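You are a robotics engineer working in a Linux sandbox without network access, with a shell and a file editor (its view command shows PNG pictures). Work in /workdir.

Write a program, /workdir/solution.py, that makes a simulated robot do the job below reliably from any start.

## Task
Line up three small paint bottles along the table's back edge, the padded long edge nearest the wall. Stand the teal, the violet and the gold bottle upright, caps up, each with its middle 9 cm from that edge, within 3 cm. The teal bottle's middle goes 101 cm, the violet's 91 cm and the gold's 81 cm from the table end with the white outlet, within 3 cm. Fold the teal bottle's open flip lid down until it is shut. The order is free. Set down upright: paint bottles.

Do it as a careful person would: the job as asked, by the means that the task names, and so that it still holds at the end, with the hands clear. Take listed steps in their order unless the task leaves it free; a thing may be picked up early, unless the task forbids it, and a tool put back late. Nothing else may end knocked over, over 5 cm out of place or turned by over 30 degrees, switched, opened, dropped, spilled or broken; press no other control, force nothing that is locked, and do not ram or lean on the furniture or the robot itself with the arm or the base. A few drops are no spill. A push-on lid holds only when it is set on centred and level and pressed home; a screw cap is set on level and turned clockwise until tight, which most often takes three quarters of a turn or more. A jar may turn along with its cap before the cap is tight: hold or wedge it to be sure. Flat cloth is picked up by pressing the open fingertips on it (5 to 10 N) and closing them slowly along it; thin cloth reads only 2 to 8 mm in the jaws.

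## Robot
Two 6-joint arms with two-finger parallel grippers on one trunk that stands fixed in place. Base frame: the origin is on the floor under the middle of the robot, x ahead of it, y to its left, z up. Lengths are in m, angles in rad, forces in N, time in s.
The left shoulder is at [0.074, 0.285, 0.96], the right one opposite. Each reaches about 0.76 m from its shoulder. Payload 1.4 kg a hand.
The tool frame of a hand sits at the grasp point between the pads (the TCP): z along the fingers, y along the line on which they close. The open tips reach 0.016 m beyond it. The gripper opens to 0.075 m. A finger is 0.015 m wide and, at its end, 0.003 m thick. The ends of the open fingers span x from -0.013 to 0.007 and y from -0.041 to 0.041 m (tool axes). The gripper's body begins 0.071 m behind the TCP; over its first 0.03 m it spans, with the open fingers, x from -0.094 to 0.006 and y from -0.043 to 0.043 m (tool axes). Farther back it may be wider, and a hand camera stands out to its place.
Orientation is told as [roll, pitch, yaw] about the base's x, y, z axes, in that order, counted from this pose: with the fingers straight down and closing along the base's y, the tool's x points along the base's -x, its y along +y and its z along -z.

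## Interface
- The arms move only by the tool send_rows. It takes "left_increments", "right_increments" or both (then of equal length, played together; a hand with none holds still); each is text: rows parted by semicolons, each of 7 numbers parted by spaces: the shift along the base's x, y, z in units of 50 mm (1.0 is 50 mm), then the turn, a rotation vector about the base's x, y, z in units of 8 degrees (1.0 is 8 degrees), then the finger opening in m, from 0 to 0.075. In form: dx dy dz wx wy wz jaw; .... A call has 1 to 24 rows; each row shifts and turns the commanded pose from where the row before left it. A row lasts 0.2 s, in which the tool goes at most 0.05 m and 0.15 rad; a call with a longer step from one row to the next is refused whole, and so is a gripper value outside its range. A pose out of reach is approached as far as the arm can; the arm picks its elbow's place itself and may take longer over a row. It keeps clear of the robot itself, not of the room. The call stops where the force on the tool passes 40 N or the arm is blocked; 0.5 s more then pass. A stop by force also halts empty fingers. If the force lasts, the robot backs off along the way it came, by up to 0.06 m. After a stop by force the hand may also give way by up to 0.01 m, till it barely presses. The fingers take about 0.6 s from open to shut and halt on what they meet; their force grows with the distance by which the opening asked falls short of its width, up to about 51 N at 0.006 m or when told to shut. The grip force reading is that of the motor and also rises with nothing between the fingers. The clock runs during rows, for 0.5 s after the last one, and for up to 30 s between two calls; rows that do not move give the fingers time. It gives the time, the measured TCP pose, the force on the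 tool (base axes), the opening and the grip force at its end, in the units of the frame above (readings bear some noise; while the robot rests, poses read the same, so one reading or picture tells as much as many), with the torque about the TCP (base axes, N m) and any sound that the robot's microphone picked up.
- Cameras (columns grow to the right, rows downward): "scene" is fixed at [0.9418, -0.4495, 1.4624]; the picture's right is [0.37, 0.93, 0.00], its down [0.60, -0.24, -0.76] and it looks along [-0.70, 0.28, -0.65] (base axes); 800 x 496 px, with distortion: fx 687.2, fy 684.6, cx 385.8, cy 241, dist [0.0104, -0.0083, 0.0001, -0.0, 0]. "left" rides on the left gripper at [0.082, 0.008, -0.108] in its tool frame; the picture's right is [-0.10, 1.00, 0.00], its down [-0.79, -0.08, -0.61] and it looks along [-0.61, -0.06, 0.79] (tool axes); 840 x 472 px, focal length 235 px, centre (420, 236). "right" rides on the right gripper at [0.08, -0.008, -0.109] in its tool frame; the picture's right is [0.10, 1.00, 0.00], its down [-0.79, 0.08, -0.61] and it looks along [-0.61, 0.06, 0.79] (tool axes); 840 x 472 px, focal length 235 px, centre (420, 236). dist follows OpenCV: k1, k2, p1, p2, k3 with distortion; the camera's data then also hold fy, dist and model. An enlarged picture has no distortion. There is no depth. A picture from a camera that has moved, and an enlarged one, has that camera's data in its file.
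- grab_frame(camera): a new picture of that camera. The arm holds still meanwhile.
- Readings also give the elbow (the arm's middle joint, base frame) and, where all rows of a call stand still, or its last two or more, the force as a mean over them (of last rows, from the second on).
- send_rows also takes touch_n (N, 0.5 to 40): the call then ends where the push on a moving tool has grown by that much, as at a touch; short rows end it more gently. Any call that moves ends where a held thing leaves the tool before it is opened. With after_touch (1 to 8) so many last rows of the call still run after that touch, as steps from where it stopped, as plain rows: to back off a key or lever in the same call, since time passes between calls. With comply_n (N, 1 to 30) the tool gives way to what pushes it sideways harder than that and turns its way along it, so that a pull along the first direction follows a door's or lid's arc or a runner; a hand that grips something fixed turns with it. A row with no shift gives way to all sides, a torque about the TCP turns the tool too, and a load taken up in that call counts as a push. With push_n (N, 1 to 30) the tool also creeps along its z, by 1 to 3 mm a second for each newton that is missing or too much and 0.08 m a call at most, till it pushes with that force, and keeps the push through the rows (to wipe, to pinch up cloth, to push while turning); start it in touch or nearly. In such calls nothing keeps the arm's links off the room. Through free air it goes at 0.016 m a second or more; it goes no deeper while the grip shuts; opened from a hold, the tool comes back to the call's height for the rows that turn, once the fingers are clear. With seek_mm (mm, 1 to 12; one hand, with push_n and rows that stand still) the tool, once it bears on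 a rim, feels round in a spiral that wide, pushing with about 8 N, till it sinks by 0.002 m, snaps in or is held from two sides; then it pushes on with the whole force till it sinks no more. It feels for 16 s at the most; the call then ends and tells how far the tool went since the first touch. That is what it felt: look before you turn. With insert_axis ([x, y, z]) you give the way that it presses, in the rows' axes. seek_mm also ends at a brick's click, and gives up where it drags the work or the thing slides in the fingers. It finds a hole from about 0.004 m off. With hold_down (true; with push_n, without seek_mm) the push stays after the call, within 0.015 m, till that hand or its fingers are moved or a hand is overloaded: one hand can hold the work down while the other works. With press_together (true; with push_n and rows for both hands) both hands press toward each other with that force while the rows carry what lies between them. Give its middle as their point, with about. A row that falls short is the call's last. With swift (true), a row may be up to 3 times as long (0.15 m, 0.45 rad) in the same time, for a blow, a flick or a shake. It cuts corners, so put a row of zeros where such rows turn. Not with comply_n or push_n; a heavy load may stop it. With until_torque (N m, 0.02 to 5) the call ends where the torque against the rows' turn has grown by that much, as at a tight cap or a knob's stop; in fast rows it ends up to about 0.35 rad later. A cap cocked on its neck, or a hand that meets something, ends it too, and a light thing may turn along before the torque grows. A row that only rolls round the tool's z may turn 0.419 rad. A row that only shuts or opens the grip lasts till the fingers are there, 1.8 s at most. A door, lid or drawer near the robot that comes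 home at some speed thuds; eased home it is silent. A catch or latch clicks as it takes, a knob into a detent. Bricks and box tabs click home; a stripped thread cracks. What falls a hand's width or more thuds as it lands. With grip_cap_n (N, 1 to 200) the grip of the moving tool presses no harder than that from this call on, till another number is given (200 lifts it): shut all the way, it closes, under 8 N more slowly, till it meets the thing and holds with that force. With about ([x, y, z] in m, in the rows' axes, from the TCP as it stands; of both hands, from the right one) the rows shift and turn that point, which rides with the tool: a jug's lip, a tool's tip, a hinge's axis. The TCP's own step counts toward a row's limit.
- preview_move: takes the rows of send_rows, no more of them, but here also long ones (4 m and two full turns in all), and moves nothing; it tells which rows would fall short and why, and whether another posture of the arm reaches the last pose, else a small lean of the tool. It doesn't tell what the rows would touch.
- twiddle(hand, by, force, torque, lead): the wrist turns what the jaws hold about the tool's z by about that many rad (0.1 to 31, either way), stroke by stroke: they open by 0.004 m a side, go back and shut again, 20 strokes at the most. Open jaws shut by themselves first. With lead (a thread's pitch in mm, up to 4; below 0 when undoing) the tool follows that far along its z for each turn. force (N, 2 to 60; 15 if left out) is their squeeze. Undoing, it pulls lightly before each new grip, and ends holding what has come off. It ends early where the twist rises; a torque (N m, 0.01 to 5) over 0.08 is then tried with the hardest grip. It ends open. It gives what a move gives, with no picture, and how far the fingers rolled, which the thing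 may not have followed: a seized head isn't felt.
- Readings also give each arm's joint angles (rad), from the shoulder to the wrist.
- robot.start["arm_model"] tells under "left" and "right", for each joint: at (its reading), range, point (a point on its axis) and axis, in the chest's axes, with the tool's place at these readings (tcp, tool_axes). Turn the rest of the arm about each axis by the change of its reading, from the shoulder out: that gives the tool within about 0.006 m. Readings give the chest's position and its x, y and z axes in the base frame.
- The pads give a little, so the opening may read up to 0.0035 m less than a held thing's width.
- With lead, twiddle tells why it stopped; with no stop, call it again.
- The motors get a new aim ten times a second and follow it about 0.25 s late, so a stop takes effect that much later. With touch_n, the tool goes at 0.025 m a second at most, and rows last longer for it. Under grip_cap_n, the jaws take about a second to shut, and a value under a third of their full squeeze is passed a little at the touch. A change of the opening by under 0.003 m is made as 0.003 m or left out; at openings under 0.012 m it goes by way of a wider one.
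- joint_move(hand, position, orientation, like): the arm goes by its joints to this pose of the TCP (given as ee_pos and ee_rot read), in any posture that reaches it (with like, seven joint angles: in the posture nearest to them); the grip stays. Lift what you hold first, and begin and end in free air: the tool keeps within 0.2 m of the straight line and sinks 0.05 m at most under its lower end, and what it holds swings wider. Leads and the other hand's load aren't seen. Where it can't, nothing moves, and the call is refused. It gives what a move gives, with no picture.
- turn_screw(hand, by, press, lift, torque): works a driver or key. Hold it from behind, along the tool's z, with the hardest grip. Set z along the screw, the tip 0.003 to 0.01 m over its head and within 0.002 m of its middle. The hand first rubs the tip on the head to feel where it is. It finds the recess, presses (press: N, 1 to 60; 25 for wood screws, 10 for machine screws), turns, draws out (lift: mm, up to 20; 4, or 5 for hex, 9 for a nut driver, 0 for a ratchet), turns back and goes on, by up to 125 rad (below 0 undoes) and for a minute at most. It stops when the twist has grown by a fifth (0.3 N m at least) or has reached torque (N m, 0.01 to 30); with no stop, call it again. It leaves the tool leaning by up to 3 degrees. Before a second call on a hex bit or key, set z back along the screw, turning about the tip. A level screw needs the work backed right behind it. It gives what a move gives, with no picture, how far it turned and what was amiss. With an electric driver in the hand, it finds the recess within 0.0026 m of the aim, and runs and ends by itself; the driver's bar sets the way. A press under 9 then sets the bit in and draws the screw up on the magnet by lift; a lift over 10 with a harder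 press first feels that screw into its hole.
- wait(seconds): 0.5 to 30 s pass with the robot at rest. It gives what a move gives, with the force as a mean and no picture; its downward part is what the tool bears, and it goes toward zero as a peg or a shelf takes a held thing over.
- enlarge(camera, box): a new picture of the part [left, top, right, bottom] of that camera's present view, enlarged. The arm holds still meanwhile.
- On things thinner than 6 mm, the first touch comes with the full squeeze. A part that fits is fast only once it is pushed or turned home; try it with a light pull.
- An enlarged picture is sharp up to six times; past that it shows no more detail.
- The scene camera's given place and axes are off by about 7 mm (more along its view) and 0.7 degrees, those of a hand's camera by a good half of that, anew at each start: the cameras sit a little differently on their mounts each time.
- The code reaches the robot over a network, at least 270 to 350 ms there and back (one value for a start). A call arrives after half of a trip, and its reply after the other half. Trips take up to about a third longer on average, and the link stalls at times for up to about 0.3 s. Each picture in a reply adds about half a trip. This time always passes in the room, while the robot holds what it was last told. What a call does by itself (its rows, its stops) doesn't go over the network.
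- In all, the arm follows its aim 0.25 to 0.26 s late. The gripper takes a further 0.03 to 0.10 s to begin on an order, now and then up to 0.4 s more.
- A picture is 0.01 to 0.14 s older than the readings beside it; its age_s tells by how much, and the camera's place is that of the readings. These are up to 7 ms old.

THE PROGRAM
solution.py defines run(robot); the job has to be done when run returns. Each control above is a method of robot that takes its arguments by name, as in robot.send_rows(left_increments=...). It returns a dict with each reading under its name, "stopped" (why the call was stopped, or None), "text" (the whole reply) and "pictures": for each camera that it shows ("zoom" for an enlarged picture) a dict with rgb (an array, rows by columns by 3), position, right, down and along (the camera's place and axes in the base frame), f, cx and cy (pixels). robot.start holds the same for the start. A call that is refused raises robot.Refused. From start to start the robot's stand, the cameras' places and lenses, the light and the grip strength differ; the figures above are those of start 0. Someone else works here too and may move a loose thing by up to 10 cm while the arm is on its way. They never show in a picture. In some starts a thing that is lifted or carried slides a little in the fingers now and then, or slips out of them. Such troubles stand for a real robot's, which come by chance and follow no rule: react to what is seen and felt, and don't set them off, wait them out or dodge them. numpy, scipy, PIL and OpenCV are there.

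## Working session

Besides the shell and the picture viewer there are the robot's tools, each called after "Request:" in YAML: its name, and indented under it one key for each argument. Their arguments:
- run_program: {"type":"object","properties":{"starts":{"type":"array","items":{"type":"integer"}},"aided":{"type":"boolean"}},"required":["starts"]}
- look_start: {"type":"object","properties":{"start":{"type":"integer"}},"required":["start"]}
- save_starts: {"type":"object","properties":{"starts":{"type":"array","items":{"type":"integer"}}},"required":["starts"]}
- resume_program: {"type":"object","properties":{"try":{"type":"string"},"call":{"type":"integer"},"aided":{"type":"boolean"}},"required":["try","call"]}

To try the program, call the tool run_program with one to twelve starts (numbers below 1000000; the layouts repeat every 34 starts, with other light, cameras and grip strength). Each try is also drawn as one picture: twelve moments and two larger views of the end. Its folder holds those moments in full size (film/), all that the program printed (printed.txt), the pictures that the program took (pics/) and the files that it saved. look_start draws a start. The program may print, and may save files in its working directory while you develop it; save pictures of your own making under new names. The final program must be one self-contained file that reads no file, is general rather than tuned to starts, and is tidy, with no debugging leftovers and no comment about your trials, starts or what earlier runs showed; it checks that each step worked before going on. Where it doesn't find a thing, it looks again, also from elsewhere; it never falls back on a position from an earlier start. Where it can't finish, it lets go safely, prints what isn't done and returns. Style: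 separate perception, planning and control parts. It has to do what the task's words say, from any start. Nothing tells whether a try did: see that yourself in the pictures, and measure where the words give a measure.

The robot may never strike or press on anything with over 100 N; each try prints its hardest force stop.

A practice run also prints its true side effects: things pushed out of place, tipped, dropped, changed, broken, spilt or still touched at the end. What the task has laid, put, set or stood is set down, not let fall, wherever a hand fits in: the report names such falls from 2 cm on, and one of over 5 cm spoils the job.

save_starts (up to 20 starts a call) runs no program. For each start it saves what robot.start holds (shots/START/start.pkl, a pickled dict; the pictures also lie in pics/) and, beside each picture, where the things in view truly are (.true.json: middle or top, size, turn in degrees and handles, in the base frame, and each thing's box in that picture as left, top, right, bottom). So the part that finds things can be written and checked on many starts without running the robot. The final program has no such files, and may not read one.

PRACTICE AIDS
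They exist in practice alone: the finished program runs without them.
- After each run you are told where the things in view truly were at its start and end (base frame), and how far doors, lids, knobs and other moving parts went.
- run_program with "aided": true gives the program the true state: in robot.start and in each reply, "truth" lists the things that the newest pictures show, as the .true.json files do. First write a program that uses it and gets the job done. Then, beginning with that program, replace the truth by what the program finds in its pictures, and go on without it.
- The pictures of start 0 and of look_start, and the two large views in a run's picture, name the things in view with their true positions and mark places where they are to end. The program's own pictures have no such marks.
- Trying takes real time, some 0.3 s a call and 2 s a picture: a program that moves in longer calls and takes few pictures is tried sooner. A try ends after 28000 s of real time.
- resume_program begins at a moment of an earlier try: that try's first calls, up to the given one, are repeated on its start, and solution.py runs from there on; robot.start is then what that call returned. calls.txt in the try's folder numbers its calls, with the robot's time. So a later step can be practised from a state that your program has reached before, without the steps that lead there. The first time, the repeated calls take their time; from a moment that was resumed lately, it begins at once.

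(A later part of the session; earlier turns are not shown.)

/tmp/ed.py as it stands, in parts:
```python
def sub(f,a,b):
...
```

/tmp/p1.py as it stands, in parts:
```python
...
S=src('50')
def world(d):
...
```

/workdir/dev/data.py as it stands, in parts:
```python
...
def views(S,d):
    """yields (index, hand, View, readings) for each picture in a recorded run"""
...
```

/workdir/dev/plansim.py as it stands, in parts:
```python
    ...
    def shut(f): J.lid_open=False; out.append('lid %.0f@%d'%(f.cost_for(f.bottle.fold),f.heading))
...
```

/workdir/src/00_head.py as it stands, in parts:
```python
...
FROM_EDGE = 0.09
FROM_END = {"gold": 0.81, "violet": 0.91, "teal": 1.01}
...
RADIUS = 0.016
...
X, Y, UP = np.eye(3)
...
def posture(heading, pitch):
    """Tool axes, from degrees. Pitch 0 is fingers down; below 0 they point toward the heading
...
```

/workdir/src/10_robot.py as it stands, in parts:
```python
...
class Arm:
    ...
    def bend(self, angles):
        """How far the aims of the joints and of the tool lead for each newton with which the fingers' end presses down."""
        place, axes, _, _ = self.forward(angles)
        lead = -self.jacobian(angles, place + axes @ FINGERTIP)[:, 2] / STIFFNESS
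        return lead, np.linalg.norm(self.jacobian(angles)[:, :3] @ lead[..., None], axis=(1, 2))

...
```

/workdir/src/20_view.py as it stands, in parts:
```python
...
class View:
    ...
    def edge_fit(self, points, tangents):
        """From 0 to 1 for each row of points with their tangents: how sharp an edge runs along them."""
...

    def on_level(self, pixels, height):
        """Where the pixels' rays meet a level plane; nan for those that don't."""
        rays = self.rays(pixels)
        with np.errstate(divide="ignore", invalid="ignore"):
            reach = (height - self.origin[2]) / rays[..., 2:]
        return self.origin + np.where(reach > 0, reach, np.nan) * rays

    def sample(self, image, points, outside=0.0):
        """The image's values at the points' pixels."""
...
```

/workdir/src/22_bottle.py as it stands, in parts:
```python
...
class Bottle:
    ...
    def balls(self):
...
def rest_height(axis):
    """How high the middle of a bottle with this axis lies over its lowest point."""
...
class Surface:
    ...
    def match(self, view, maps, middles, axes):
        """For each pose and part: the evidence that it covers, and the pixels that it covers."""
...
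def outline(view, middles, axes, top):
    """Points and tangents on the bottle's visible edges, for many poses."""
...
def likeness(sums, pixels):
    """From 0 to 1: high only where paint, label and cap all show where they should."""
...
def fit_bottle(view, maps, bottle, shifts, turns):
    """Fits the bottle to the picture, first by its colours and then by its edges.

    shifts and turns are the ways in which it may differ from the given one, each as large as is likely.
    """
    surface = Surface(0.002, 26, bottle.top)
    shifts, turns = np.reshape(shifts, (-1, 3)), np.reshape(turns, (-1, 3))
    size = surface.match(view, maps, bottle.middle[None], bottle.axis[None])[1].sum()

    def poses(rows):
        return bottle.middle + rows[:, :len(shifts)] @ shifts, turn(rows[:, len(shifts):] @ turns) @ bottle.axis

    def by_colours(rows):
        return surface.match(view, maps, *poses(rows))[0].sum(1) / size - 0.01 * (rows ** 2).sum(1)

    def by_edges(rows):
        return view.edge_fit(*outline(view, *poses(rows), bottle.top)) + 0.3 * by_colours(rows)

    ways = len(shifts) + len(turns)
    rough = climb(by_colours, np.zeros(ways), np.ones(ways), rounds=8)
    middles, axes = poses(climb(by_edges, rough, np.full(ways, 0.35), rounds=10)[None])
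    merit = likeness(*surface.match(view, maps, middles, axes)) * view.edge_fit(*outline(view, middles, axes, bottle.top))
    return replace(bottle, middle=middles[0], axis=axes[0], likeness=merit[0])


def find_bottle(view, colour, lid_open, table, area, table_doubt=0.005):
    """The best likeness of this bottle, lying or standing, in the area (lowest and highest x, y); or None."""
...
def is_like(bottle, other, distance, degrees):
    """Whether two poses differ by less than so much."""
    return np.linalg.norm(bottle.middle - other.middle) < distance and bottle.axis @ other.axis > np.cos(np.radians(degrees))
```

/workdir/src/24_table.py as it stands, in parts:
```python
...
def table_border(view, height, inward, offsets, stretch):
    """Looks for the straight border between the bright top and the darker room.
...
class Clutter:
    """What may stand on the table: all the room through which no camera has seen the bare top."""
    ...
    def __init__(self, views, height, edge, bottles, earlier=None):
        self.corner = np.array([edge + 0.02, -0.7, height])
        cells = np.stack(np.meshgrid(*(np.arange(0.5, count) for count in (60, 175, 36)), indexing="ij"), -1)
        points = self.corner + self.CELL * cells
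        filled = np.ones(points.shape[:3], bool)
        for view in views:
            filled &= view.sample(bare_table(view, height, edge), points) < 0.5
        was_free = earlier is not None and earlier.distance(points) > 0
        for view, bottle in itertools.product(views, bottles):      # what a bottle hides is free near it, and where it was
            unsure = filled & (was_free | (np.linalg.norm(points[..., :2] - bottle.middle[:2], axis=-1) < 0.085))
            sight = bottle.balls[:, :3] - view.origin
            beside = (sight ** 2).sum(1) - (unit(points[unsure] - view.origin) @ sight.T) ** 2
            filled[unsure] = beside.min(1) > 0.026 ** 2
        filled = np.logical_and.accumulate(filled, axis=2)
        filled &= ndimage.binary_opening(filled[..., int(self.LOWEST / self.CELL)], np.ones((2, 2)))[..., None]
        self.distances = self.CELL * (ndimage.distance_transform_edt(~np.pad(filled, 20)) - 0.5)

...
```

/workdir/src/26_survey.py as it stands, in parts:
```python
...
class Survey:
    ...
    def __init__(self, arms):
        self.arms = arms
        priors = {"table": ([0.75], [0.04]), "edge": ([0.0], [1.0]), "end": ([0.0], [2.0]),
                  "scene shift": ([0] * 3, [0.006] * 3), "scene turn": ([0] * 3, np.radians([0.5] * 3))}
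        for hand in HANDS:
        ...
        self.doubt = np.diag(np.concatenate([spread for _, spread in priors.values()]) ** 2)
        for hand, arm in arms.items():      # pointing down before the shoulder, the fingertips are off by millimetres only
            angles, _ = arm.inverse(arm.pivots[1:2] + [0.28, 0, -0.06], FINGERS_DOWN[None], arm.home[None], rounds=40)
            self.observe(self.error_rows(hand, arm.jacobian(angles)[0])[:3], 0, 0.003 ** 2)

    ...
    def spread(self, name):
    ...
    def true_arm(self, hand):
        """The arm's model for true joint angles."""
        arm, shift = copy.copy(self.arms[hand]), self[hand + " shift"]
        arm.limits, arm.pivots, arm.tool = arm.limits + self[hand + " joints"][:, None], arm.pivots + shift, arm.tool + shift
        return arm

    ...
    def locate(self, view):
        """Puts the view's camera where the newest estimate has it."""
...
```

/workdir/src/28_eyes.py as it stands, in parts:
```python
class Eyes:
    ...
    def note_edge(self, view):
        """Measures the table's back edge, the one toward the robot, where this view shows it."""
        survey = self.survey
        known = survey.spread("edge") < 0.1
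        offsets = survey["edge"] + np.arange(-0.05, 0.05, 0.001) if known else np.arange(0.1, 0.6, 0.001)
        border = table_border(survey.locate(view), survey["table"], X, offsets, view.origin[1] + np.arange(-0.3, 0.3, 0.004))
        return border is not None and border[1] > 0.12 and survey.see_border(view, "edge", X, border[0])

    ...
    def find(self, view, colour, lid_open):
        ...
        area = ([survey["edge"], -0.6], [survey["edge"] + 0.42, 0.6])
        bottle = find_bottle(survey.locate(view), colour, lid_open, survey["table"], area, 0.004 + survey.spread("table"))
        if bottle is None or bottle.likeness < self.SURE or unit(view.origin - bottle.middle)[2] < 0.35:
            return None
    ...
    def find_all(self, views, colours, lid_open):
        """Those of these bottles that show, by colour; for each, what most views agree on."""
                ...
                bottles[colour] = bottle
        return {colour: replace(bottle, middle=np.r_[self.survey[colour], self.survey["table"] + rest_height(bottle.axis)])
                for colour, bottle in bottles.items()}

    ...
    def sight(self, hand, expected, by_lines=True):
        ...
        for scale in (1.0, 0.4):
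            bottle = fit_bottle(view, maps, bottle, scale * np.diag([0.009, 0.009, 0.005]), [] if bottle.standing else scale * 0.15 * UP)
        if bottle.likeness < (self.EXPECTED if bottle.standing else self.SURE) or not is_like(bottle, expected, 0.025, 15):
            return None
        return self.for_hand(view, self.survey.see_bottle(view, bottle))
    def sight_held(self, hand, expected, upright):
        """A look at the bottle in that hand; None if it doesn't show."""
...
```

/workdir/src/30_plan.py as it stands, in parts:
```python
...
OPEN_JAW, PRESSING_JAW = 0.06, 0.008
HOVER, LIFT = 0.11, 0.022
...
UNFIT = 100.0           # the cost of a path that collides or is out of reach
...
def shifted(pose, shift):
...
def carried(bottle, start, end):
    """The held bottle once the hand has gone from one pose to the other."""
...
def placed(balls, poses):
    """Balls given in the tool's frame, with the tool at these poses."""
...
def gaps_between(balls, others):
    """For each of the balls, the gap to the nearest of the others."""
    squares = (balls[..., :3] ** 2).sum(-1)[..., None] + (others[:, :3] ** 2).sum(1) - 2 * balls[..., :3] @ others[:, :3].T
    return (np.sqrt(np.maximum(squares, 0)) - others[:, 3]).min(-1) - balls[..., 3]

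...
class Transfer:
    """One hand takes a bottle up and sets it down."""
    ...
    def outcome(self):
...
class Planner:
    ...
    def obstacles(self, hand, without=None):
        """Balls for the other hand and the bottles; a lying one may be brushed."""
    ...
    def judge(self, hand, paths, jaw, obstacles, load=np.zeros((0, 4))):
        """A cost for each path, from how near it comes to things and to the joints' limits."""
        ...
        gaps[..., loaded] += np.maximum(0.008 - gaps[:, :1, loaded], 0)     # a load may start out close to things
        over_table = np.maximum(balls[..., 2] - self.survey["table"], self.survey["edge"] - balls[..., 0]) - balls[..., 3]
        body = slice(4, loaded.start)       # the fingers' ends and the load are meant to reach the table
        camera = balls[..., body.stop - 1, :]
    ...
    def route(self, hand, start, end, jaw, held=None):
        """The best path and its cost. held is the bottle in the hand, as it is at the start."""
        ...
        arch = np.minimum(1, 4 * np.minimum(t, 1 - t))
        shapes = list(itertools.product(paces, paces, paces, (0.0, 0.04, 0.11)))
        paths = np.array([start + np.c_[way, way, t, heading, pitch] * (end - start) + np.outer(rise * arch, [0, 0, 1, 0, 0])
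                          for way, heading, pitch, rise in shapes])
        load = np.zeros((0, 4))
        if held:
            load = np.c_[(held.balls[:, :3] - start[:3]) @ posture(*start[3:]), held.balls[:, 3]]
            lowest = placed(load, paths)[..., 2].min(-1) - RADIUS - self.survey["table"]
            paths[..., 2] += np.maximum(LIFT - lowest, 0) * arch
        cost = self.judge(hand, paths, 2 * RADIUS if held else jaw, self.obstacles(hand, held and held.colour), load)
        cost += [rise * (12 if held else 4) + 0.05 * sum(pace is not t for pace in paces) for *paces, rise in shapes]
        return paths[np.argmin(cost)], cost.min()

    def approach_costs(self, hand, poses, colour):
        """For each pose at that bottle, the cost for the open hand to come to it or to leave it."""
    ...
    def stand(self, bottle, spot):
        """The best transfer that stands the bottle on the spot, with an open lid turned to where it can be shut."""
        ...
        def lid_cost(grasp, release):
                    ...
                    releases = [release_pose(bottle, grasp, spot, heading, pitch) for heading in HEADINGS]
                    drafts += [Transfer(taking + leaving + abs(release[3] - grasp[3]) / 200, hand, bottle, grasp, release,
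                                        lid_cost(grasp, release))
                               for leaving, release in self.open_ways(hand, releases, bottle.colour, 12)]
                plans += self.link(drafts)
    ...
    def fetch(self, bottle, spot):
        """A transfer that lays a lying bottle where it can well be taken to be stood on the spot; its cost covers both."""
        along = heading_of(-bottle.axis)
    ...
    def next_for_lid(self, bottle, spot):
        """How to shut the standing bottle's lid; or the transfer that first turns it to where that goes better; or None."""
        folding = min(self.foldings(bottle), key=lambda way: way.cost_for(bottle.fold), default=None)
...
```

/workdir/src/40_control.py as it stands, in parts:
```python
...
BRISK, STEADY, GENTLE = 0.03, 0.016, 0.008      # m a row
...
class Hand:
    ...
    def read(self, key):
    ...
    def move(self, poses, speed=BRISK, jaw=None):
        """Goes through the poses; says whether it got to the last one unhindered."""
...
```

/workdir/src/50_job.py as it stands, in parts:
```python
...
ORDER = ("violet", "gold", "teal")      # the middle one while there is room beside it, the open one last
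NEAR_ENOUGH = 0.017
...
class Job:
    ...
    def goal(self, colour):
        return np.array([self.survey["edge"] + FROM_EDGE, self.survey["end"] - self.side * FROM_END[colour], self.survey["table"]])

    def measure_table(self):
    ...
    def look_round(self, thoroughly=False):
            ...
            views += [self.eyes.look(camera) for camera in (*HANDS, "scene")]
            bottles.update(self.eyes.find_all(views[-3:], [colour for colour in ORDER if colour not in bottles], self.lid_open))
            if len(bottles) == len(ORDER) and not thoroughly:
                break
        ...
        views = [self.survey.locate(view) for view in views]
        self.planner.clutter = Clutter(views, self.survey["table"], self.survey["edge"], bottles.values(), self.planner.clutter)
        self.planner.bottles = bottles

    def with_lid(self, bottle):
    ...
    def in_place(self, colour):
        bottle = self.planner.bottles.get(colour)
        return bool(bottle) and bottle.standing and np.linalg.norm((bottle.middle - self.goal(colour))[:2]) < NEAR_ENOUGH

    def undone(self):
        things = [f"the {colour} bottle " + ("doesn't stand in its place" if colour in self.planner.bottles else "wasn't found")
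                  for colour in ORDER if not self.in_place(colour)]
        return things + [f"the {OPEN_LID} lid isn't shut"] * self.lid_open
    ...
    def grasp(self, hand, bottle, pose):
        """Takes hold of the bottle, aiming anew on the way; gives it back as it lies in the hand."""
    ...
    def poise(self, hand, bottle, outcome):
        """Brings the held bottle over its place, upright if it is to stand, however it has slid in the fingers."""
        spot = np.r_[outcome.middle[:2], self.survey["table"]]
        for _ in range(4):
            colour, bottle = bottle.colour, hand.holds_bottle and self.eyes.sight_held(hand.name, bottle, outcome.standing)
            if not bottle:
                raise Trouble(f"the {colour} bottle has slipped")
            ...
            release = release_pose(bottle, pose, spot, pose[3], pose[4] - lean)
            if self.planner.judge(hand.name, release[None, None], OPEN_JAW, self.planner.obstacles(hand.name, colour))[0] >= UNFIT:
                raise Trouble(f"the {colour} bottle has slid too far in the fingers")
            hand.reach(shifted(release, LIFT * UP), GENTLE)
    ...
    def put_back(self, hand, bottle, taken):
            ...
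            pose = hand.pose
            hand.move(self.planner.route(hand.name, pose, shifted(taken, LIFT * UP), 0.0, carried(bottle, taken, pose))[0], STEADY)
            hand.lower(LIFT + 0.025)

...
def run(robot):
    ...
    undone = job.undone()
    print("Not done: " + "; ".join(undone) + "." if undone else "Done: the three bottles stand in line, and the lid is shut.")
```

```bash
cd /workdir && cat > /tmp/hi.py <<'E'
import sys; sys.path.insert(0,'/tmp')
from p1 import *
np.set_printoptions(precision=3,suppress=True,linewidth=200)
for d in('012_start0','012_start5','012_start1'):
    J=world(d); P=J.planner; sv=J.survey
    for c in S.ORDER:
        p=P.stand(P.bottles[c],J.goal(c))
        start,end=S.shifted(p.grasp,S.LIFT*S.UP),S.shifted(p.release,S.LIFT*S.UP)
        held=S.carried(p.bottle,p.grasp,start)
        path,cost=P.route(p.hand,start,end,0.0,held)
        bs=[S.carried(held,start,q) for q in path]
        print(d,c,p.hand,'%.1f'%cost,'clear',np.array([b.middle[2]-S.rest_height(b.axis)-sv['table'] for b in bs]))
        P.bottles[c]=p.outcome
E
python /tmp/hi.py
```

```text
012_start0 violet right 0.1 clear [0.022 0.019 0.018 0.018 0.018 0.018 0.017 0.017 0.018 0.018 0.019 0.019 0.018 0.019 0.022]
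012_start0 gold right 1.3 clear [0.022 0.019 0.018 0.018 0.018 0.018 0.017 0.017 0.018 0.018 0.019 0.019 0.018 0.019 0.022]
012_start0 teal right 0.2 clear [0.022 0.019 0.018 0.018 0.018 0.018 0.017 0.017 0.018 0.018 0.019 0.019 0.018 0.019 0.022]
012_start5 violet left 0.0 clear [0.021 0.019 0.017 0.018 0.018 0.018 0.017 0.017 0.018 0.018 0.019 0.019 0.018 0.019 0.022]
012_start5 gold left 0.8 clear [0.021 0.029 0.038 0.046 0.05  0.048 0.047 0.046 0.046 0.047 0.049 0.045 0.037 0.029 0.022]
012_start5 teal right 0.0 clear [0.021 0.019 0.017 0.018 0.018 0.018 0.017 0.017 0.018 0.018 0.019 0.019 0.018 0.019 0.022]
012_start1 violet left 0.2 clear [0.021 0.023 0.026 0.029 0.032 0.035 0.033 0.026 0.02  0.017 0.018 0.018 0.017 0.018 0.022]
012_start1 gold left 1.4 clear [0.021 0.035 0.049 0.063 0.072 0.075 0.073 0.066 0.06  0.056 0.053 0.047 0.036 0.028 0.022]
012_start1 teal right 0.4 clear [0.021 0.018 0.017 0.018 0.018 0.018 0.017 0.017 0.018 0.018 0.019 0.019 0.018 0.019 0.022]
```

```bash
cd /workdir && cat > /tmp/hi2.py <<'E'
import sys; sys.path.insert(0,'/tmp')
from p1 import *
import itertools
np.set_printoptions(precision=3,suppress=True,linewidth=220)
orig=S.tightness
for d in('012_start5','012_start1'):
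    J=world(d); P=J.planner; sv=J.survey
    for c in S.ORDER[:2]:
        p=P.stand(P.bottles[c],J.goal(c))
        if c=='gold':
            start,end=S.shifted(p.grasp,S.LIFT*S.UP),S.shifted(p.release,S.LIFT*S.UP)
            held=S.carried(p.bottle,p.grasp,start)
            rec={}
            def t(g): rec['g']=g; return orig(g)
            S.tightness=t
            oj=P.judge
            def j(hand,paths,*a,**k): r=oj(hand,paths,*a,**k); rec['p']=paths; rec['c']=r.copy(); return r
            P.judge=j
            P.route(p.hand,start,end,0.0,held)
            S.tightness=orig; P.judge=oj
            print(d,p.hand,p.grasp,p.release)
            hs=np.array([max(b.middle[2]-S.rest_height(b.axis)-sv['table'] for b in (S.carried(held,start,q) for q in path)) for path in rec['p']])
            for lim in (.025,.04,.055,.08,.2):
                ok=np.flatnonzero(hs<lim)
                if len(ok):
                    k=ok[np.argmin(rec['c'][ok])]; print('  h<',lim,'h %.3f cost %.2f'%(hs[k],rec['c'][k]),k,rec['g'][k])
        P.bottles[c]=p.outcome
E
python /tmp/hi2.py
```

```text
012_start5 left [  0.499   0.143   0.778   3.568 -40.   ] [   0.351    0.101    0.816 -155.      50.   ]
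  h< 0.025 h 0.022 cost 1.20 36 [0.033 0.053 0.066 0.047 0.048 0.045 0.036 0.017 0.035 0.04  0.039 0.038 0.036 0.035 0.035]
  h< 0.04 h 0.022 cost 1.20 36 [0.033 0.053 0.066 0.047 0.048 0.045 0.036 0.017 0.035 0.04  0.039 0.038 0.036 0.035 0.035]
  h< 0.055 h 0.050 cost 0.18 37 [0.033 0.053 0.07  0.061 0.069 0.065 0.052 0.041 0.051 0.052 0.052 0.049 0.042 0.038 0.035]
  h< 0.08 h 0.050 cost 0.18 37 [0.033 0.053 0.07  0.061 0.069 0.065 0.052 0.041 0.051 0.052 0.052 0.049 0.042 0.038 0.035]
  h< 0.2 h 0.145 cost 0.10 35 [0.033 0.051 0.071 0.092 0.109 0.102 0.083 0.064 0.054 0.053 0.057 0.056 0.052 0.036 0.035]
012_start1 left [  0.547   0.148   0.779   1.415 -40.   ] [   0.4      0.103    0.818 -155.      50.   ]
  h< 0.025 h 0.022 cost 1.71 36 [0.031 0.041 0.063 0.052 0.051 0.046 0.036 0.017 0.035 0.04  0.039 0.038 0.036 0.035 0.035]
  h< 0.04 h 0.022 cost 1.71 36 [0.031 0.041 0.063 0.052 0.051 0.046 0.036 0.017 0.035 0.04  0.039 0.038 0.036 0.035 0.035]
  h< 0.055 h 0.049 cost 0.81 37 [0.031 0.041 0.063 0.064 0.068 0.065 0.053 0.041 0.051 0.052 0.052 0.048 0.042 0.038 0.035]
  h< 0.08 h 0.075 cost 0.80 34 [0.031 0.041 0.057 0.078 0.077 0.067 0.059 0.04  0.03  0.033 0.04  0.029 0.023 0.027 0.035]
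  h< 0.2 h 0.145 cost 0.30 35 [0.031 0.041 0.065 0.096 0.113 0.101 0.082 0.064 0.053 0.053 0.057 0.056 0.052 0.036 0.035]
```

```bash
cd /workdir && cat > /tmp/e1.py <<'E'
import sys; sys.path.insert(0,'/tmp')
from ed import sub
sub('30_plan.py','''        shapes = list(itertools.product(paces, paces, paces, (0.0, 0.04, 0.11)))
        paths = np.array([start + np.c_[way, way, t, heading, pitch] * (end - start) + np.outer(rise * arch, [0, 0, 1, 0, 0])
                          for way, heading, pitch, rise in shapes])
        load = np.zeros((0, 4))
        if held:
            load = np.c_[(held.balls[:, :3] - start[:3]) @ posture(*start[3:]), held.balls[:, 3]]
            lowest = placed(load, paths)[..., 2].min(-1) - RADIUS - self.survey["table"]
            paths[..., 2] += np.maximum(LIFT - lowest, 0) * arch
        cost = self.judge(hand, paths, 2 * RADIUS if held else jaw, self.obstacles(hand, held and held.colour), load)
        cost += [rise * (12 if held else 4) + 0.05 * sum(pace is not t for pace in paces) for *paces, rise in shapes]
        return paths[np.argmin(cost)], cost.min()
''','''        shapes = list(itertools.product(paces, paces, paces, (0.0, 0.04, 0.11)))
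        paths = np.array([shifted(start + np.c_[way, way, t, heading, pitch] * (end - start), np.outer(rise * arch, UP))
                          for way, heading, pitch, rise in shapes])
        cost = np.array([4 * rise + 0.05 * sum(pace is not t for pace in paces) for *paces, rise in shapes])
        load = np.zeros((0, 4))
        if held:        # a bottle is carried low, but clear of the table
            load = np.c_[(held.balls[:, :3] - start[:3]) @ posture(*start[3:]), held.balls[:, 3]]
            lowest = placed(load, paths)[..., 2].min(-1) - RADIUS - self.survey["table"]
            paths[..., 2] += np.maximum(LIFT - lowest, 0) * arch
            cost += 15 * np.maximum(lowest.max(1) - LIFT, 0)
        cost += self.judge(hand, paths, 2 * RADIUS if held else jaw, self.obstacles(hand, held and held.colour), load)
        return paths[np.argmin(cost)], cost.min()
''')
E
cat /tmp/ed.py; python /tmp/e1.py && python /tmp/hi.py; cat src/*.py > /tmp/final.py; python -m pyflakes /tmp/final.py; awk 'length>120{print FILENAME":"FNR": "length}' src/*.py
```

```text
def sub(f,a,b):
    f='/workdir/src/'+f
    s=open(f).read(); assert s.count(a)==1,(f,a,s.count(a)); open(f,'w').write(s.replace(a,b))
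012_start0 violet right 0.1 clear [0.022 0.019 0.018 0.018 0.018 0.018 0.017 0.017 0.018 0.018 0.019 0.019 0.018 0.019 0.022]
012_start0 gold right 1.3 clear [0.022 0.019 0.018 0.018 0.018 0.018 0.017 0.017 0.018 0.018 0.019 0.019 0.018 0.019 0.022]
012_start0 teal right 0.2 clear [0.022 0.019 0.018 0.018 0.018 0.018 0.017 0.017 0.018 0.018 0.019 0.019 0.018 0.019 0.022]
012_start5 violet left 0.0 clear [0.021 0.019 0.017 0.018 0.018 0.018 0.017 0.017 0.018 0.018 0.019 0.019 0.018 0.019 0.022]
012_start5 gold left 0.9 clear [0.021 0.029 0.038 0.046 0.05  0.048 0.047 0.046 0.046 0.047 0.049 0.045 0.037 0.029 0.022]
012_start5 teal right 0.0 clear [0.021 0.019 0.017 0.018 0.018 0.018 0.017 0.017 0.018 0.018 0.019 0.019 0.018 0.019 0.022]
012_start1 violet left 0.2 clear [0.021 0.018 0.017 0.018 0.018 0.018 0.017 0.017 0.018 0.018 0.019 0.019 0.018 0.019 0.022]
012_start1 gold left 1.5 clear [0.021 0.029 0.037 0.046 0.049 0.048 0.046 0.046 0.046 0.047 0.048 0.045 0.037 0.029 0.022]
012_start1 teal right 0.4 clear [0.021 0.018 0.017 0.018 0.018 0.018 0.017 0.017 0.018 0.018 0.019 0.019 0.018 0.019 0.022]
src/10_robot.py:60: 123
src/22_bottle.py:178: 122
src/22_bottle.py:211: 125
src/23_lid.py:30: 123
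src/23_lid.py:37: 123
src/24_table.py:96: 123
src/26_survey.py:29: 123
src/26_survey.py:70: 125
src/28_eyes.py:38: 125
src/28_eyes.py:54: 122
src/28_eyes.py:65: 123
src/28_eyes.py:70: 123
src/28_eyes.py:84: 137
src/28_eyes.py:85: 123
src/30_plan.py:64: 123
src/30_plan.py:132: 126
src/30_plan.py:152: 122
src/30_plan.py:223: 122
src/30_plan.py:230: 123
src/30_plan.py:268: 124
src/30_plan.py:293: 131
src/50_job.py:55: 131
src/50_job.py:101: 128
src/50_job.py:109: 128
src/50_job.py:120: 121
src/50_job.py:123: 128
src/50_job.py:207: 123
src/50_job.py:213: 131
src/50_job.py:225: 131
src/50_job.py:278: 126
python3.13: No module named pyflakes
```

```bash
cd /workdir && cat src/*.py > /tmp/before.py && cat > /tmp/e2.py <<'E'
import sys; sys.path.insert(0,'/tmp')
from ed import sub
def br(f, line_part, indent):
    """line_part holds '¶' where the line is to be broken"""
    sub(f, line_part.replace('¶', ' '), line_part.replace('¶', '\n' + ' ' * indent))
sub('10_robot.py','"""How far the aims of the joints and of the tool lead for each newton with which the fingers\' end presses down."""',
    '"""How far the joints\' aims and the tool\'s aim lead for each newton that the fingers\' end presses down."""')
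sub('22_bottle.py','''    merit = likeness(*surface.match(view, maps, middles, axes)) * view.edge_fit(*outline(view, middles, axes, bottle.top))
''','''    merit = (likeness(*surface.match(view, maps, middles, axes))
             * view.edge_fit(*outline(view, middles, axes, bottle.top)))
''')
sub('22_bottle.py','''    return np.linalg.norm(bottle.middle - other.middle) < distance and bottle.axis @ other.axis > np.cos(np.radians(degrees))
''','''    return (np.linalg.norm(bottle.middle - other.middle) < distance
            and bottle.axis @ other.axis > np.cos(np.radians(degrees)))
''')
br('23_lid.py','for k in range(5, len(axes))¶if sharpness[k] > 0.45',12)
br('23_lid.py','bearing, angle = (np.radians(grid).reshape(-1, 1)¶for grid in',22)
sub('24_table.py','''        for view, bottle in itertools.product(views, bottles):      # what a bottle hides is free near it, and where it was
''','''        # What a bottle hides counts as free near that bottle, and where it was free before.
        for view, bottle in itertools.product(views, bottles):
''')
sub('26_survey.py','''        for hand, arm in arms.items():      # pointing down before the shoulder, the fingertips are off by millimetres only
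''','''        # Pointing down before the shoulder, the fingertips are off by millimetres only.
        for hand, arm in arms.items():
''')
sub('26_survey.py','''        arm.limits, arm.pivots, arm.tool = arm.limits + self[hand + " joints"][:, None], arm.pivots + shift, arm.tool + shift
''','''        arm.limits = arm.limits + self[hand + " joints"][:, None]
        arm.pivots, arm.tool = arm.pivots + shift, arm.tool + shift
''')
sub('28_eyes.py','''        border = table_border(survey.locate(view), survey["table"], X, offsets, view.origin[1] + np.arange(-0.3, 0.3, 0.004))
''','''        stretch = survey.locate(view).origin[1] + np.arange(-0.3, 0.3, 0.004)
        border = table_border(view, survey["table"], X, offsets, stretch)
''')
sub('28_eyes.py','''        bottle = find_bottle(survey.locate(view), colour, lid_open, survey["table"], area, 0.004 + survey.spread("table"))
''','''        table_doubt = 0.004 + survey.spread("table")
        bottle = find_bottle(survey.locate(view), colour, lid_open, survey["table"], area, table_doubt)
''')
br('28_eyes.py','if is_like(bottle, other, 0.045, 25)]¶for _, bottle in finds]',22)
sub('28_eyes.py','''        return {colour: replace(bottle, middle=np.r_[self.survey[colour], self.survey["table"] + rest_height(bottle.axis)])
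''','''        table = self.survey["table"]
        return {colour: replace(bottle, middle=np.r_[self.survey[colour], table + rest_height(bottle.axis)])
''')
sub('28_eyes.py','''            bottle = fit_bottle(view, maps, bottle, scale * np.diag([0.009, 0.009, 0.005]), [] if bottle.standing else scale * 0.15 * UP)
        if bottle.likeness < (self.EXPECTED if bottle.standing else self.SURE) or not is_like(bottle, expected, 0.025, 15):
''','''            turns = [] if bottle.standing else scale * 0.15 * UP
            bottle = fit_bottle(view, maps, bottle, scale * np.diag([0.009, 0.009, 0.005]), turns)
        least = self.EXPECTED if bottle.standing else self.SURE
        if bottle.likeness < least or not is_like(bottle, expected, 0.025, 15):
''')
sub('30_plan.py','''    squares = (balls[..., :3] ** 2).sum(-1)[..., None] + (others[:, :3] ** 2).sum(1) - 2 * balls[..., :3] @ others[:, :3].T
''','''    these, those = balls[..., :3], others[:, :3]
    squares = (these ** 2).sum(-1)[..., None] + (those ** 2).sum(1) - 2 * these @ those.T
''')
br('30_plan.py','15, 10]).all(1)¶for failed in self.failures[hand])',19)
sub('30_plan.py','''        over_table = np.maximum(balls[..., 2] - self.survey["table"], self.survey["edge"] - balls[..., 0]) - balls[..., 3]
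''','''        table, edge = self.survey["table"], self.survey["edge"]
        over_table = np.maximum(balls[..., 2] - table, edge - balls[..., 0]) - balls[..., 3]
''')
br('30_plan.py','/ 200, hand, bottle, grasp,¶release,\n                                        lid_cost',40) if 0 else None
sub('30_plan.py','''                    drafts += [Transfer(taking + leaving + abs(release[3] - grasp[3]) / 200, hand, bottle, grasp, release,
                                        lid_cost(grasp, release))
''','''                    drafts += [Transfer(taking + leaving + abs(release[3] - grasp[3]) / 200,
                                        hand, bottle, grasp, release, lid_cost(grasp, release))
''')
sub('30_plan.py','"""A transfer that lays a lying bottle where it can well be taken to be stood on the spot; its cost covers both."""',
    '"""A transfer that lays a lying bottle where it is easier to stand on the spot; its cost covers both."""')
sub('30_plan.py','"""How to shut the standing bottle\'s lid; or the transfer that first turns it to where that goes better; or None."""',
    '"""How to shut the standing bottle\'s lid; or a transfer that first turns it for that; or None."""')
br('30_plan.py','presser, *way)¶for cost, way in zip(costs, postures) if cost < UNFIT]',26)
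sub('50_job.py','''        return np.array([self.survey["edge"] + FROM_EDGE, self.survey["end"] - self.side * FROM_END[colour], self.survey["table"]])
''','''        survey = self.survey
        return np.array([survey["edge"] + FROM_EDGE, survey["end"] - self.side * FROM_END[colour], survey["table"]])
''')
sub('50_job.py','''            bottles.update(self.eyes.find_all(views[-3:], [colour for colour in ORDER if colour not in bottles], self.lid_open))
''','''            missing = [colour for colour in ORDER if colour not in bottles]
            bottles.update(self.eyes.find_all(views[-3:], missing, self.lid_open))
''')
sub('50_job.py','''        self.planner.clutter = Clutter(views, self.survey["table"], self.survey["edge"], bottles.values(), self.planner.clutter)
''','''        self.planner.clutter = Clutter(views, self.survey["table"], self.survey["edge"], bottles.values(),
                                       self.planner.clutter)
''')
sub('50_job.py','''        return bool(bottle) and bottle.standing and np.linalg.norm((bottle.middle - self.goal(colour))[:2]) < NEAR_ENOUGH
''','''        return (bool(bottle) and bottle.standing
                and np.linalg.norm((bottle.middle - self.goal(colour))[:2]) < NEAR_ENOUGH)
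''')
sub('50_job.py','''        things = [f"the {colour} bottle " + ("doesn't stand in its place" if colour in self.planner.bottles else "wasn't found")
''','''        found = self.planner.bottles
        things = [f"the {colour} bottle " + ("doesn't stand in its place" if colour in found else "wasn't found")
''')
sub('50_job.py','''        spot = np.r_[outcome.middle[:2], self.survey["table"]]
        for _ in range(4):
            colour, bottle = bottle.colour, hand.holds_bottle and self.eyes.sight_held(hand.name, bottle, outcome.standing)
''','''        colour, spot = bottle.colour, np.r_[outcome.middle[:2], self.survey["table"]]
        for _ in range(4):
            bottle = hand.holds_bottle and self.eyes.sight_held(hand.name, bottle, outcome.standing)
''')
sub('50_job.py','''            if self.planner.judge(hand.name, release[None, None], OPEN_JAW, self.planner.obstacles(hand.name, colour))[0] >= UNFIT:
''','''            obstacles = self.planner.obstacles(hand.name, colour)
            if self.planner.judge(hand.name, release[None, None], OPEN_JAW, obstacles)[0] >= UNFIT:
''')
sub('50_job.py','''            hand.move(self.planner.route(hand.name, pose, shifted(taken, LIFT * UP), 0.0, carried(bottle, taken, pose))[0], STEADY)
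''','''            path, _ = self.planner.route(hand.name, pose, shifted(taken, LIFT * UP), 0.0, carried(bottle, taken, pose))
            hand.move(path, STEADY)
''')
sub('50_job.py','''    print("Not done: " + "; ".join(undone) + "." if undone else "Done: the three bottles stand in line, and the lid is shut.")
''','''    print(f"Not done: {'; '.join(undone)}." if undone else "Done: the bottles stand in line, and the lid is shut.")
''')
E
python /tmp/e2.py && cat src/*.py > /tmp/final.py && awk 'length>120{print FILENAME":"FNR": "length}' src/*.py; python - <<'E'
import ast,difflib,collections
a,b=(ast.unparse(ast.parse(open(f).read())).splitlines() for f in('/tmp/before.py','/tmp/final.py'))
for l in difflib.unified_diff(a,b,lineterm='',n=0):
    if not l.startswith('@@'): print(l[:190])
t=ast.parse(open('/tmp/final.py').read())
loads=collections.Counter([n.id for n in ast.walk(t) if isinstance(n,ast.Name) and isinstance(n.ctx,ast.Load)]+[n.attr for n in ast.walk(t) if isinstance(n,ast.Attribute) and isinstance(n.ctx,ast.Load)])
defs=[n.name for n in ast.walk(t) if isinstance(n,(ast.FunctionDef,ast.ClassDef))]+[n.id for n in ast.walk(t) if isinstance(n,ast.Name) and isinstance(n.ctx,ast.Store)]+[n.attr for n in ast.walk(t) if isinstance(n,ast.Attribute) and isinstance(n.ctx,ast.Store)]+[(x.asname or x.name) for n in ast.walk(t) if isinstance(n,(ast.Import,ast.ImportFrom)) for x in n.names]
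print('never read:',sorted({d for d in defs if not loads[d]}))
for f in ast.walk(t):
    if isinstance(f,ast.FunctionDef):
        used={n.id for n in ast.walk(f) if isinstance(n,ast.Name) and isinstance(n.ctx,ast.Load)}
        un=[x.arg for x in f.args.args if x.arg not in used and x.arg!='self']+[n.id for n in ast.walk(f) if isinstance(n,ast.Name) and isinstance(n.ctx,ast.Store) and n.id not in used and n.id!='_']
        if un: print(f.name,un)
E
```

```text
--- 
+++ 
-        """How far the aims of the joints and of the tool lead for each newton with which the fingers' end presses down."""
+        """How far the joints' aims and the tool's aim lead for each newton that the fingers' end presses down."""
-        arm.limits, arm.pivots, arm.tool = (arm.limits + self[hand + ' joints'][:, None], arm.pivots + shift, arm.tool + shift)
+        arm.limits = arm.limits + self[hand + ' joints'][:, None]
+        arm.pivots, arm.tool = (arm.pivots + shift, arm.tool + shift)
-        border = table_border(survey.locate(view), survey['table'], X, offsets, view.origin[1] + np.arange(-0.3, 0.3, 0.004))
+        stretch = survey.locate(view).origin[1] + np.arange(-0.3, 0.3, 0.004)
+        border = table_border(view, survey['table'], X, offsets, stretch)
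-        bottle = find_bottle(survey.locate(view), colour, lid_open, survey['table'], area, 0.004 + survey.spread('table'))
+        table_doubt = 0.004 + survey.spread('table')
+        bottle = find_bottle(survey.locate(view), colour, lid_open, survey['table'], area, table_doubt)
-        return {colour: replace(bottle, middle=np.r_[self.survey[colour], self.survey['table'] + rest_height(bottle.axis)]) for colour, bottle in bottles.items()}
+        table = self.survey['table']
+        return {colour: replace(bottle, middle=np.r_[self.survey[colour], table + rest_height(bottle.axis)]) for colour, bottle in bottles.items()}
-            bottle = fit_bottle(view, maps, bottle, scale * np.diag([0.009, 0.009, 0.005]), [] if bottle.standing else scale * 0.15 * UP)
-        if bottle.likeness < (self.EXPECTED if bottle.standing else self.SURE) or not is_like(bottle, expected, 0.025, 15):
+            turns = [] if bottle.standing else scale * 0.15 * UP
+            bottle = fit_bottle(view, maps, bottle, scale * np.diag([0.009, 0.009, 0.005]), turns)
+        least = self.EXPECTED if bottle.standing else self.SURE
+        if bottle.likeness < least or not is_like(bottle, expected, 0.025, 15):
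-    squares = (balls[..., :3] ** 2).sum(-1)[..., None] + (others[:, :3] ** 2).sum(1) - 2 * balls[..., :3] @ others[:, :3].T
+    these, those = (balls[..., :3], others[:, :3])
+    squares = (these ** 2).sum(-1)[..., None] + (those ** 2).sum(1) - 2 * these @ those.T
-        over_table = np.maximum(balls[..., 2] - self.survey['table'], self.survey['edge'] - balls[..., 0]) - balls[..., 3]
+        table, edge = (self.survey['table'], self.survey['edge'])
+        over_table = np.maximum(balls[..., 2] - table, edge - balls[..., 0]) - balls[..., 3]
-        """A transfer that lays a lying bottle where it can well be taken to be stood on the spot; its cost covers both."""
+        """A transfer that lays a lying bottle where it is easier to stand on the spot; its cost covers both."""
-        """How to shut the standing bottle's lid; or the transfer that first turns it to where that goes better; or None."""
+        """How to shut the standing bottle's lid; or a transfer that first turns it for that; or None."""
-        return np.array([self.survey['edge'] + FROM_EDGE, self.survey['end'] - self.side * FROM_END[colour], self.survey['table']])
+        survey = self.survey
+        return np.array([survey['edge'] + FROM_EDGE, survey['end'] - self.side * FROM_END[colour], survey['table']])
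-            bottles.update(self.eyes.find_all(views[-3:], [colour for colour in ORDER if colour not in bottles], self.lid_open))
+            missing = [colour for colour in ORDER if colour not in bottles]
+            bottles.update(self.eyes.find_all(views[-3:], missing, self.lid_open))
-        things = [f'the {colour} bottle ' + ("doesn't stand in its place" if colour in self.planner.bottles else "wasn't found") for colour in ORDER if not self.in_place(colour)]
+        found = self.planner.bottles
+        things = [f'the {colour} bottle ' + ("doesn't stand in its place" if colour in found else "wasn't found") for colour in ORDER if not self.in_place(colour)]
-        spot = np.r_[outcome.middle[:2], self.survey['table']]
+        colour, spot = (bottle.colour, np.r_[outcome.middle[:2], self.survey['table']])
-            colour, bottle = (bottle.colour, hand.holds_bottle and self.eyes.sight_held(hand.name, bottle, outcome.standing))
+            bottle = hand.holds_bottle and self.eyes.sight_held(hand.name, bottle, outcome.standing)
-            if self.planner.judge(hand.name, release[None, None], OPEN_JAW, self.planner.obstacles(hand.name, colour))[0] >= UNFIT:
+            obstacles = self.planner.obstacles(hand.name, colour)
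+            if self.planner.judge(hand.name, release[None, None], OPEN_JAW, obstacles)[0] >= UNFIT:
-            hand.move(self.planner.route(hand.name, pose, shifted(taken, LIFT * UP), 0.0, carried(bottle, taken, pose))[0], STEADY)
+            path, _ = self.planner.route(hand.name, pose, shifted(taken, LIFT * UP), 0.0, carried(bottle, taken, pose))
+            hand.move(path, STEADY)
-    print('Not done: ' + '; '.join(undone) + '.' if undone else 'Done: the three bottles stand in line, and the lid is shut.')
+    print(f"Not done: {'; '.join(undone)}." if undone else 'Done: the bottles stand in line, and the lid is shut.')
never read: ['_', '__getitem__', '__init__', 'on_level', 'run']
```

```bash
cd /workdir && python - <<'E'
import sys; sys.path.insert(0,'/tmp')
from ed import sub
sub('20_view.py','''    def on_level(self, pixels, height):
        """Where the pixels' rays meet a level plane; nan for those that don't."""
        rays = self.rays(pixels)
        with np.errstate(divide="ignore", invalid="ignore"):
            reach = (height - self.origin[2]) / rays[..., 2:]
        return self.origin + np.where(reach > 0, reach, np.nan) * rays

''','')
E
(timeout 270 python dev/plansim.py move 'range(60)' > /tmp/m.txt; timeout 270 python dev/plansim.py slip 'range(60)' > /tmp/s.txt); wc -l /tmp/m.txt /tmp/s.txt; grep -E 'STUCK|WAY|since' /tmp/m.txt /tmp/s.txt | cut -c1-170
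cat src/*.py > solution.py; python -c "import ast;ast.parse(open('solution.py').read())"; wc -l solution.py; grep -nE 'open\(|pickle|truth|print\(|import |start [0-9]|trial' solution.py; md5sum solution.py
```

```text
  60 /tmp/m.txt
  60 /tmp/s.txt
 120 total
/tmp/m.txt:56 gold at 0.23 0.05 hd    4: tR 1 | lid 4@-115 | STUCK [2s]
1640 solution.py
6:import copy
7:import itertools
8:from collections import Counter
9:from dataclasses import dataclass, replace
10:from functools import cached_property
12:import cv2
13:import numpy as np
14:from scipy import ndimage
15:from scipy.spatial.transform import Rotation
258:        trials = np.array(list(itertools.product(np.linspace(-2, 2, 17) * spread, repeat=3)))
259:        off = np.abs(normals + np.cross(trials[:, None], normals)).min(2)
261:        correction = trials[np.argmax(votes * np.exp(-0.5 * (trials ** 2).sum(1) / (4 * spread) ** 2))]
334:    """Points on the bottle's skin, to be laid over a picture at many trial poses at once."""
1507:            print(f"Looking again, since {trouble}.")
1638:        print(f"Stopping, since {trouble}.")
1640:    print(f"Not done: {'; '.join(undone)}." if undone else "Done: the bottles stand in line, and the lid is shut.")
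297bea76d195631f325c9067c6f4bc12  solution.py
```

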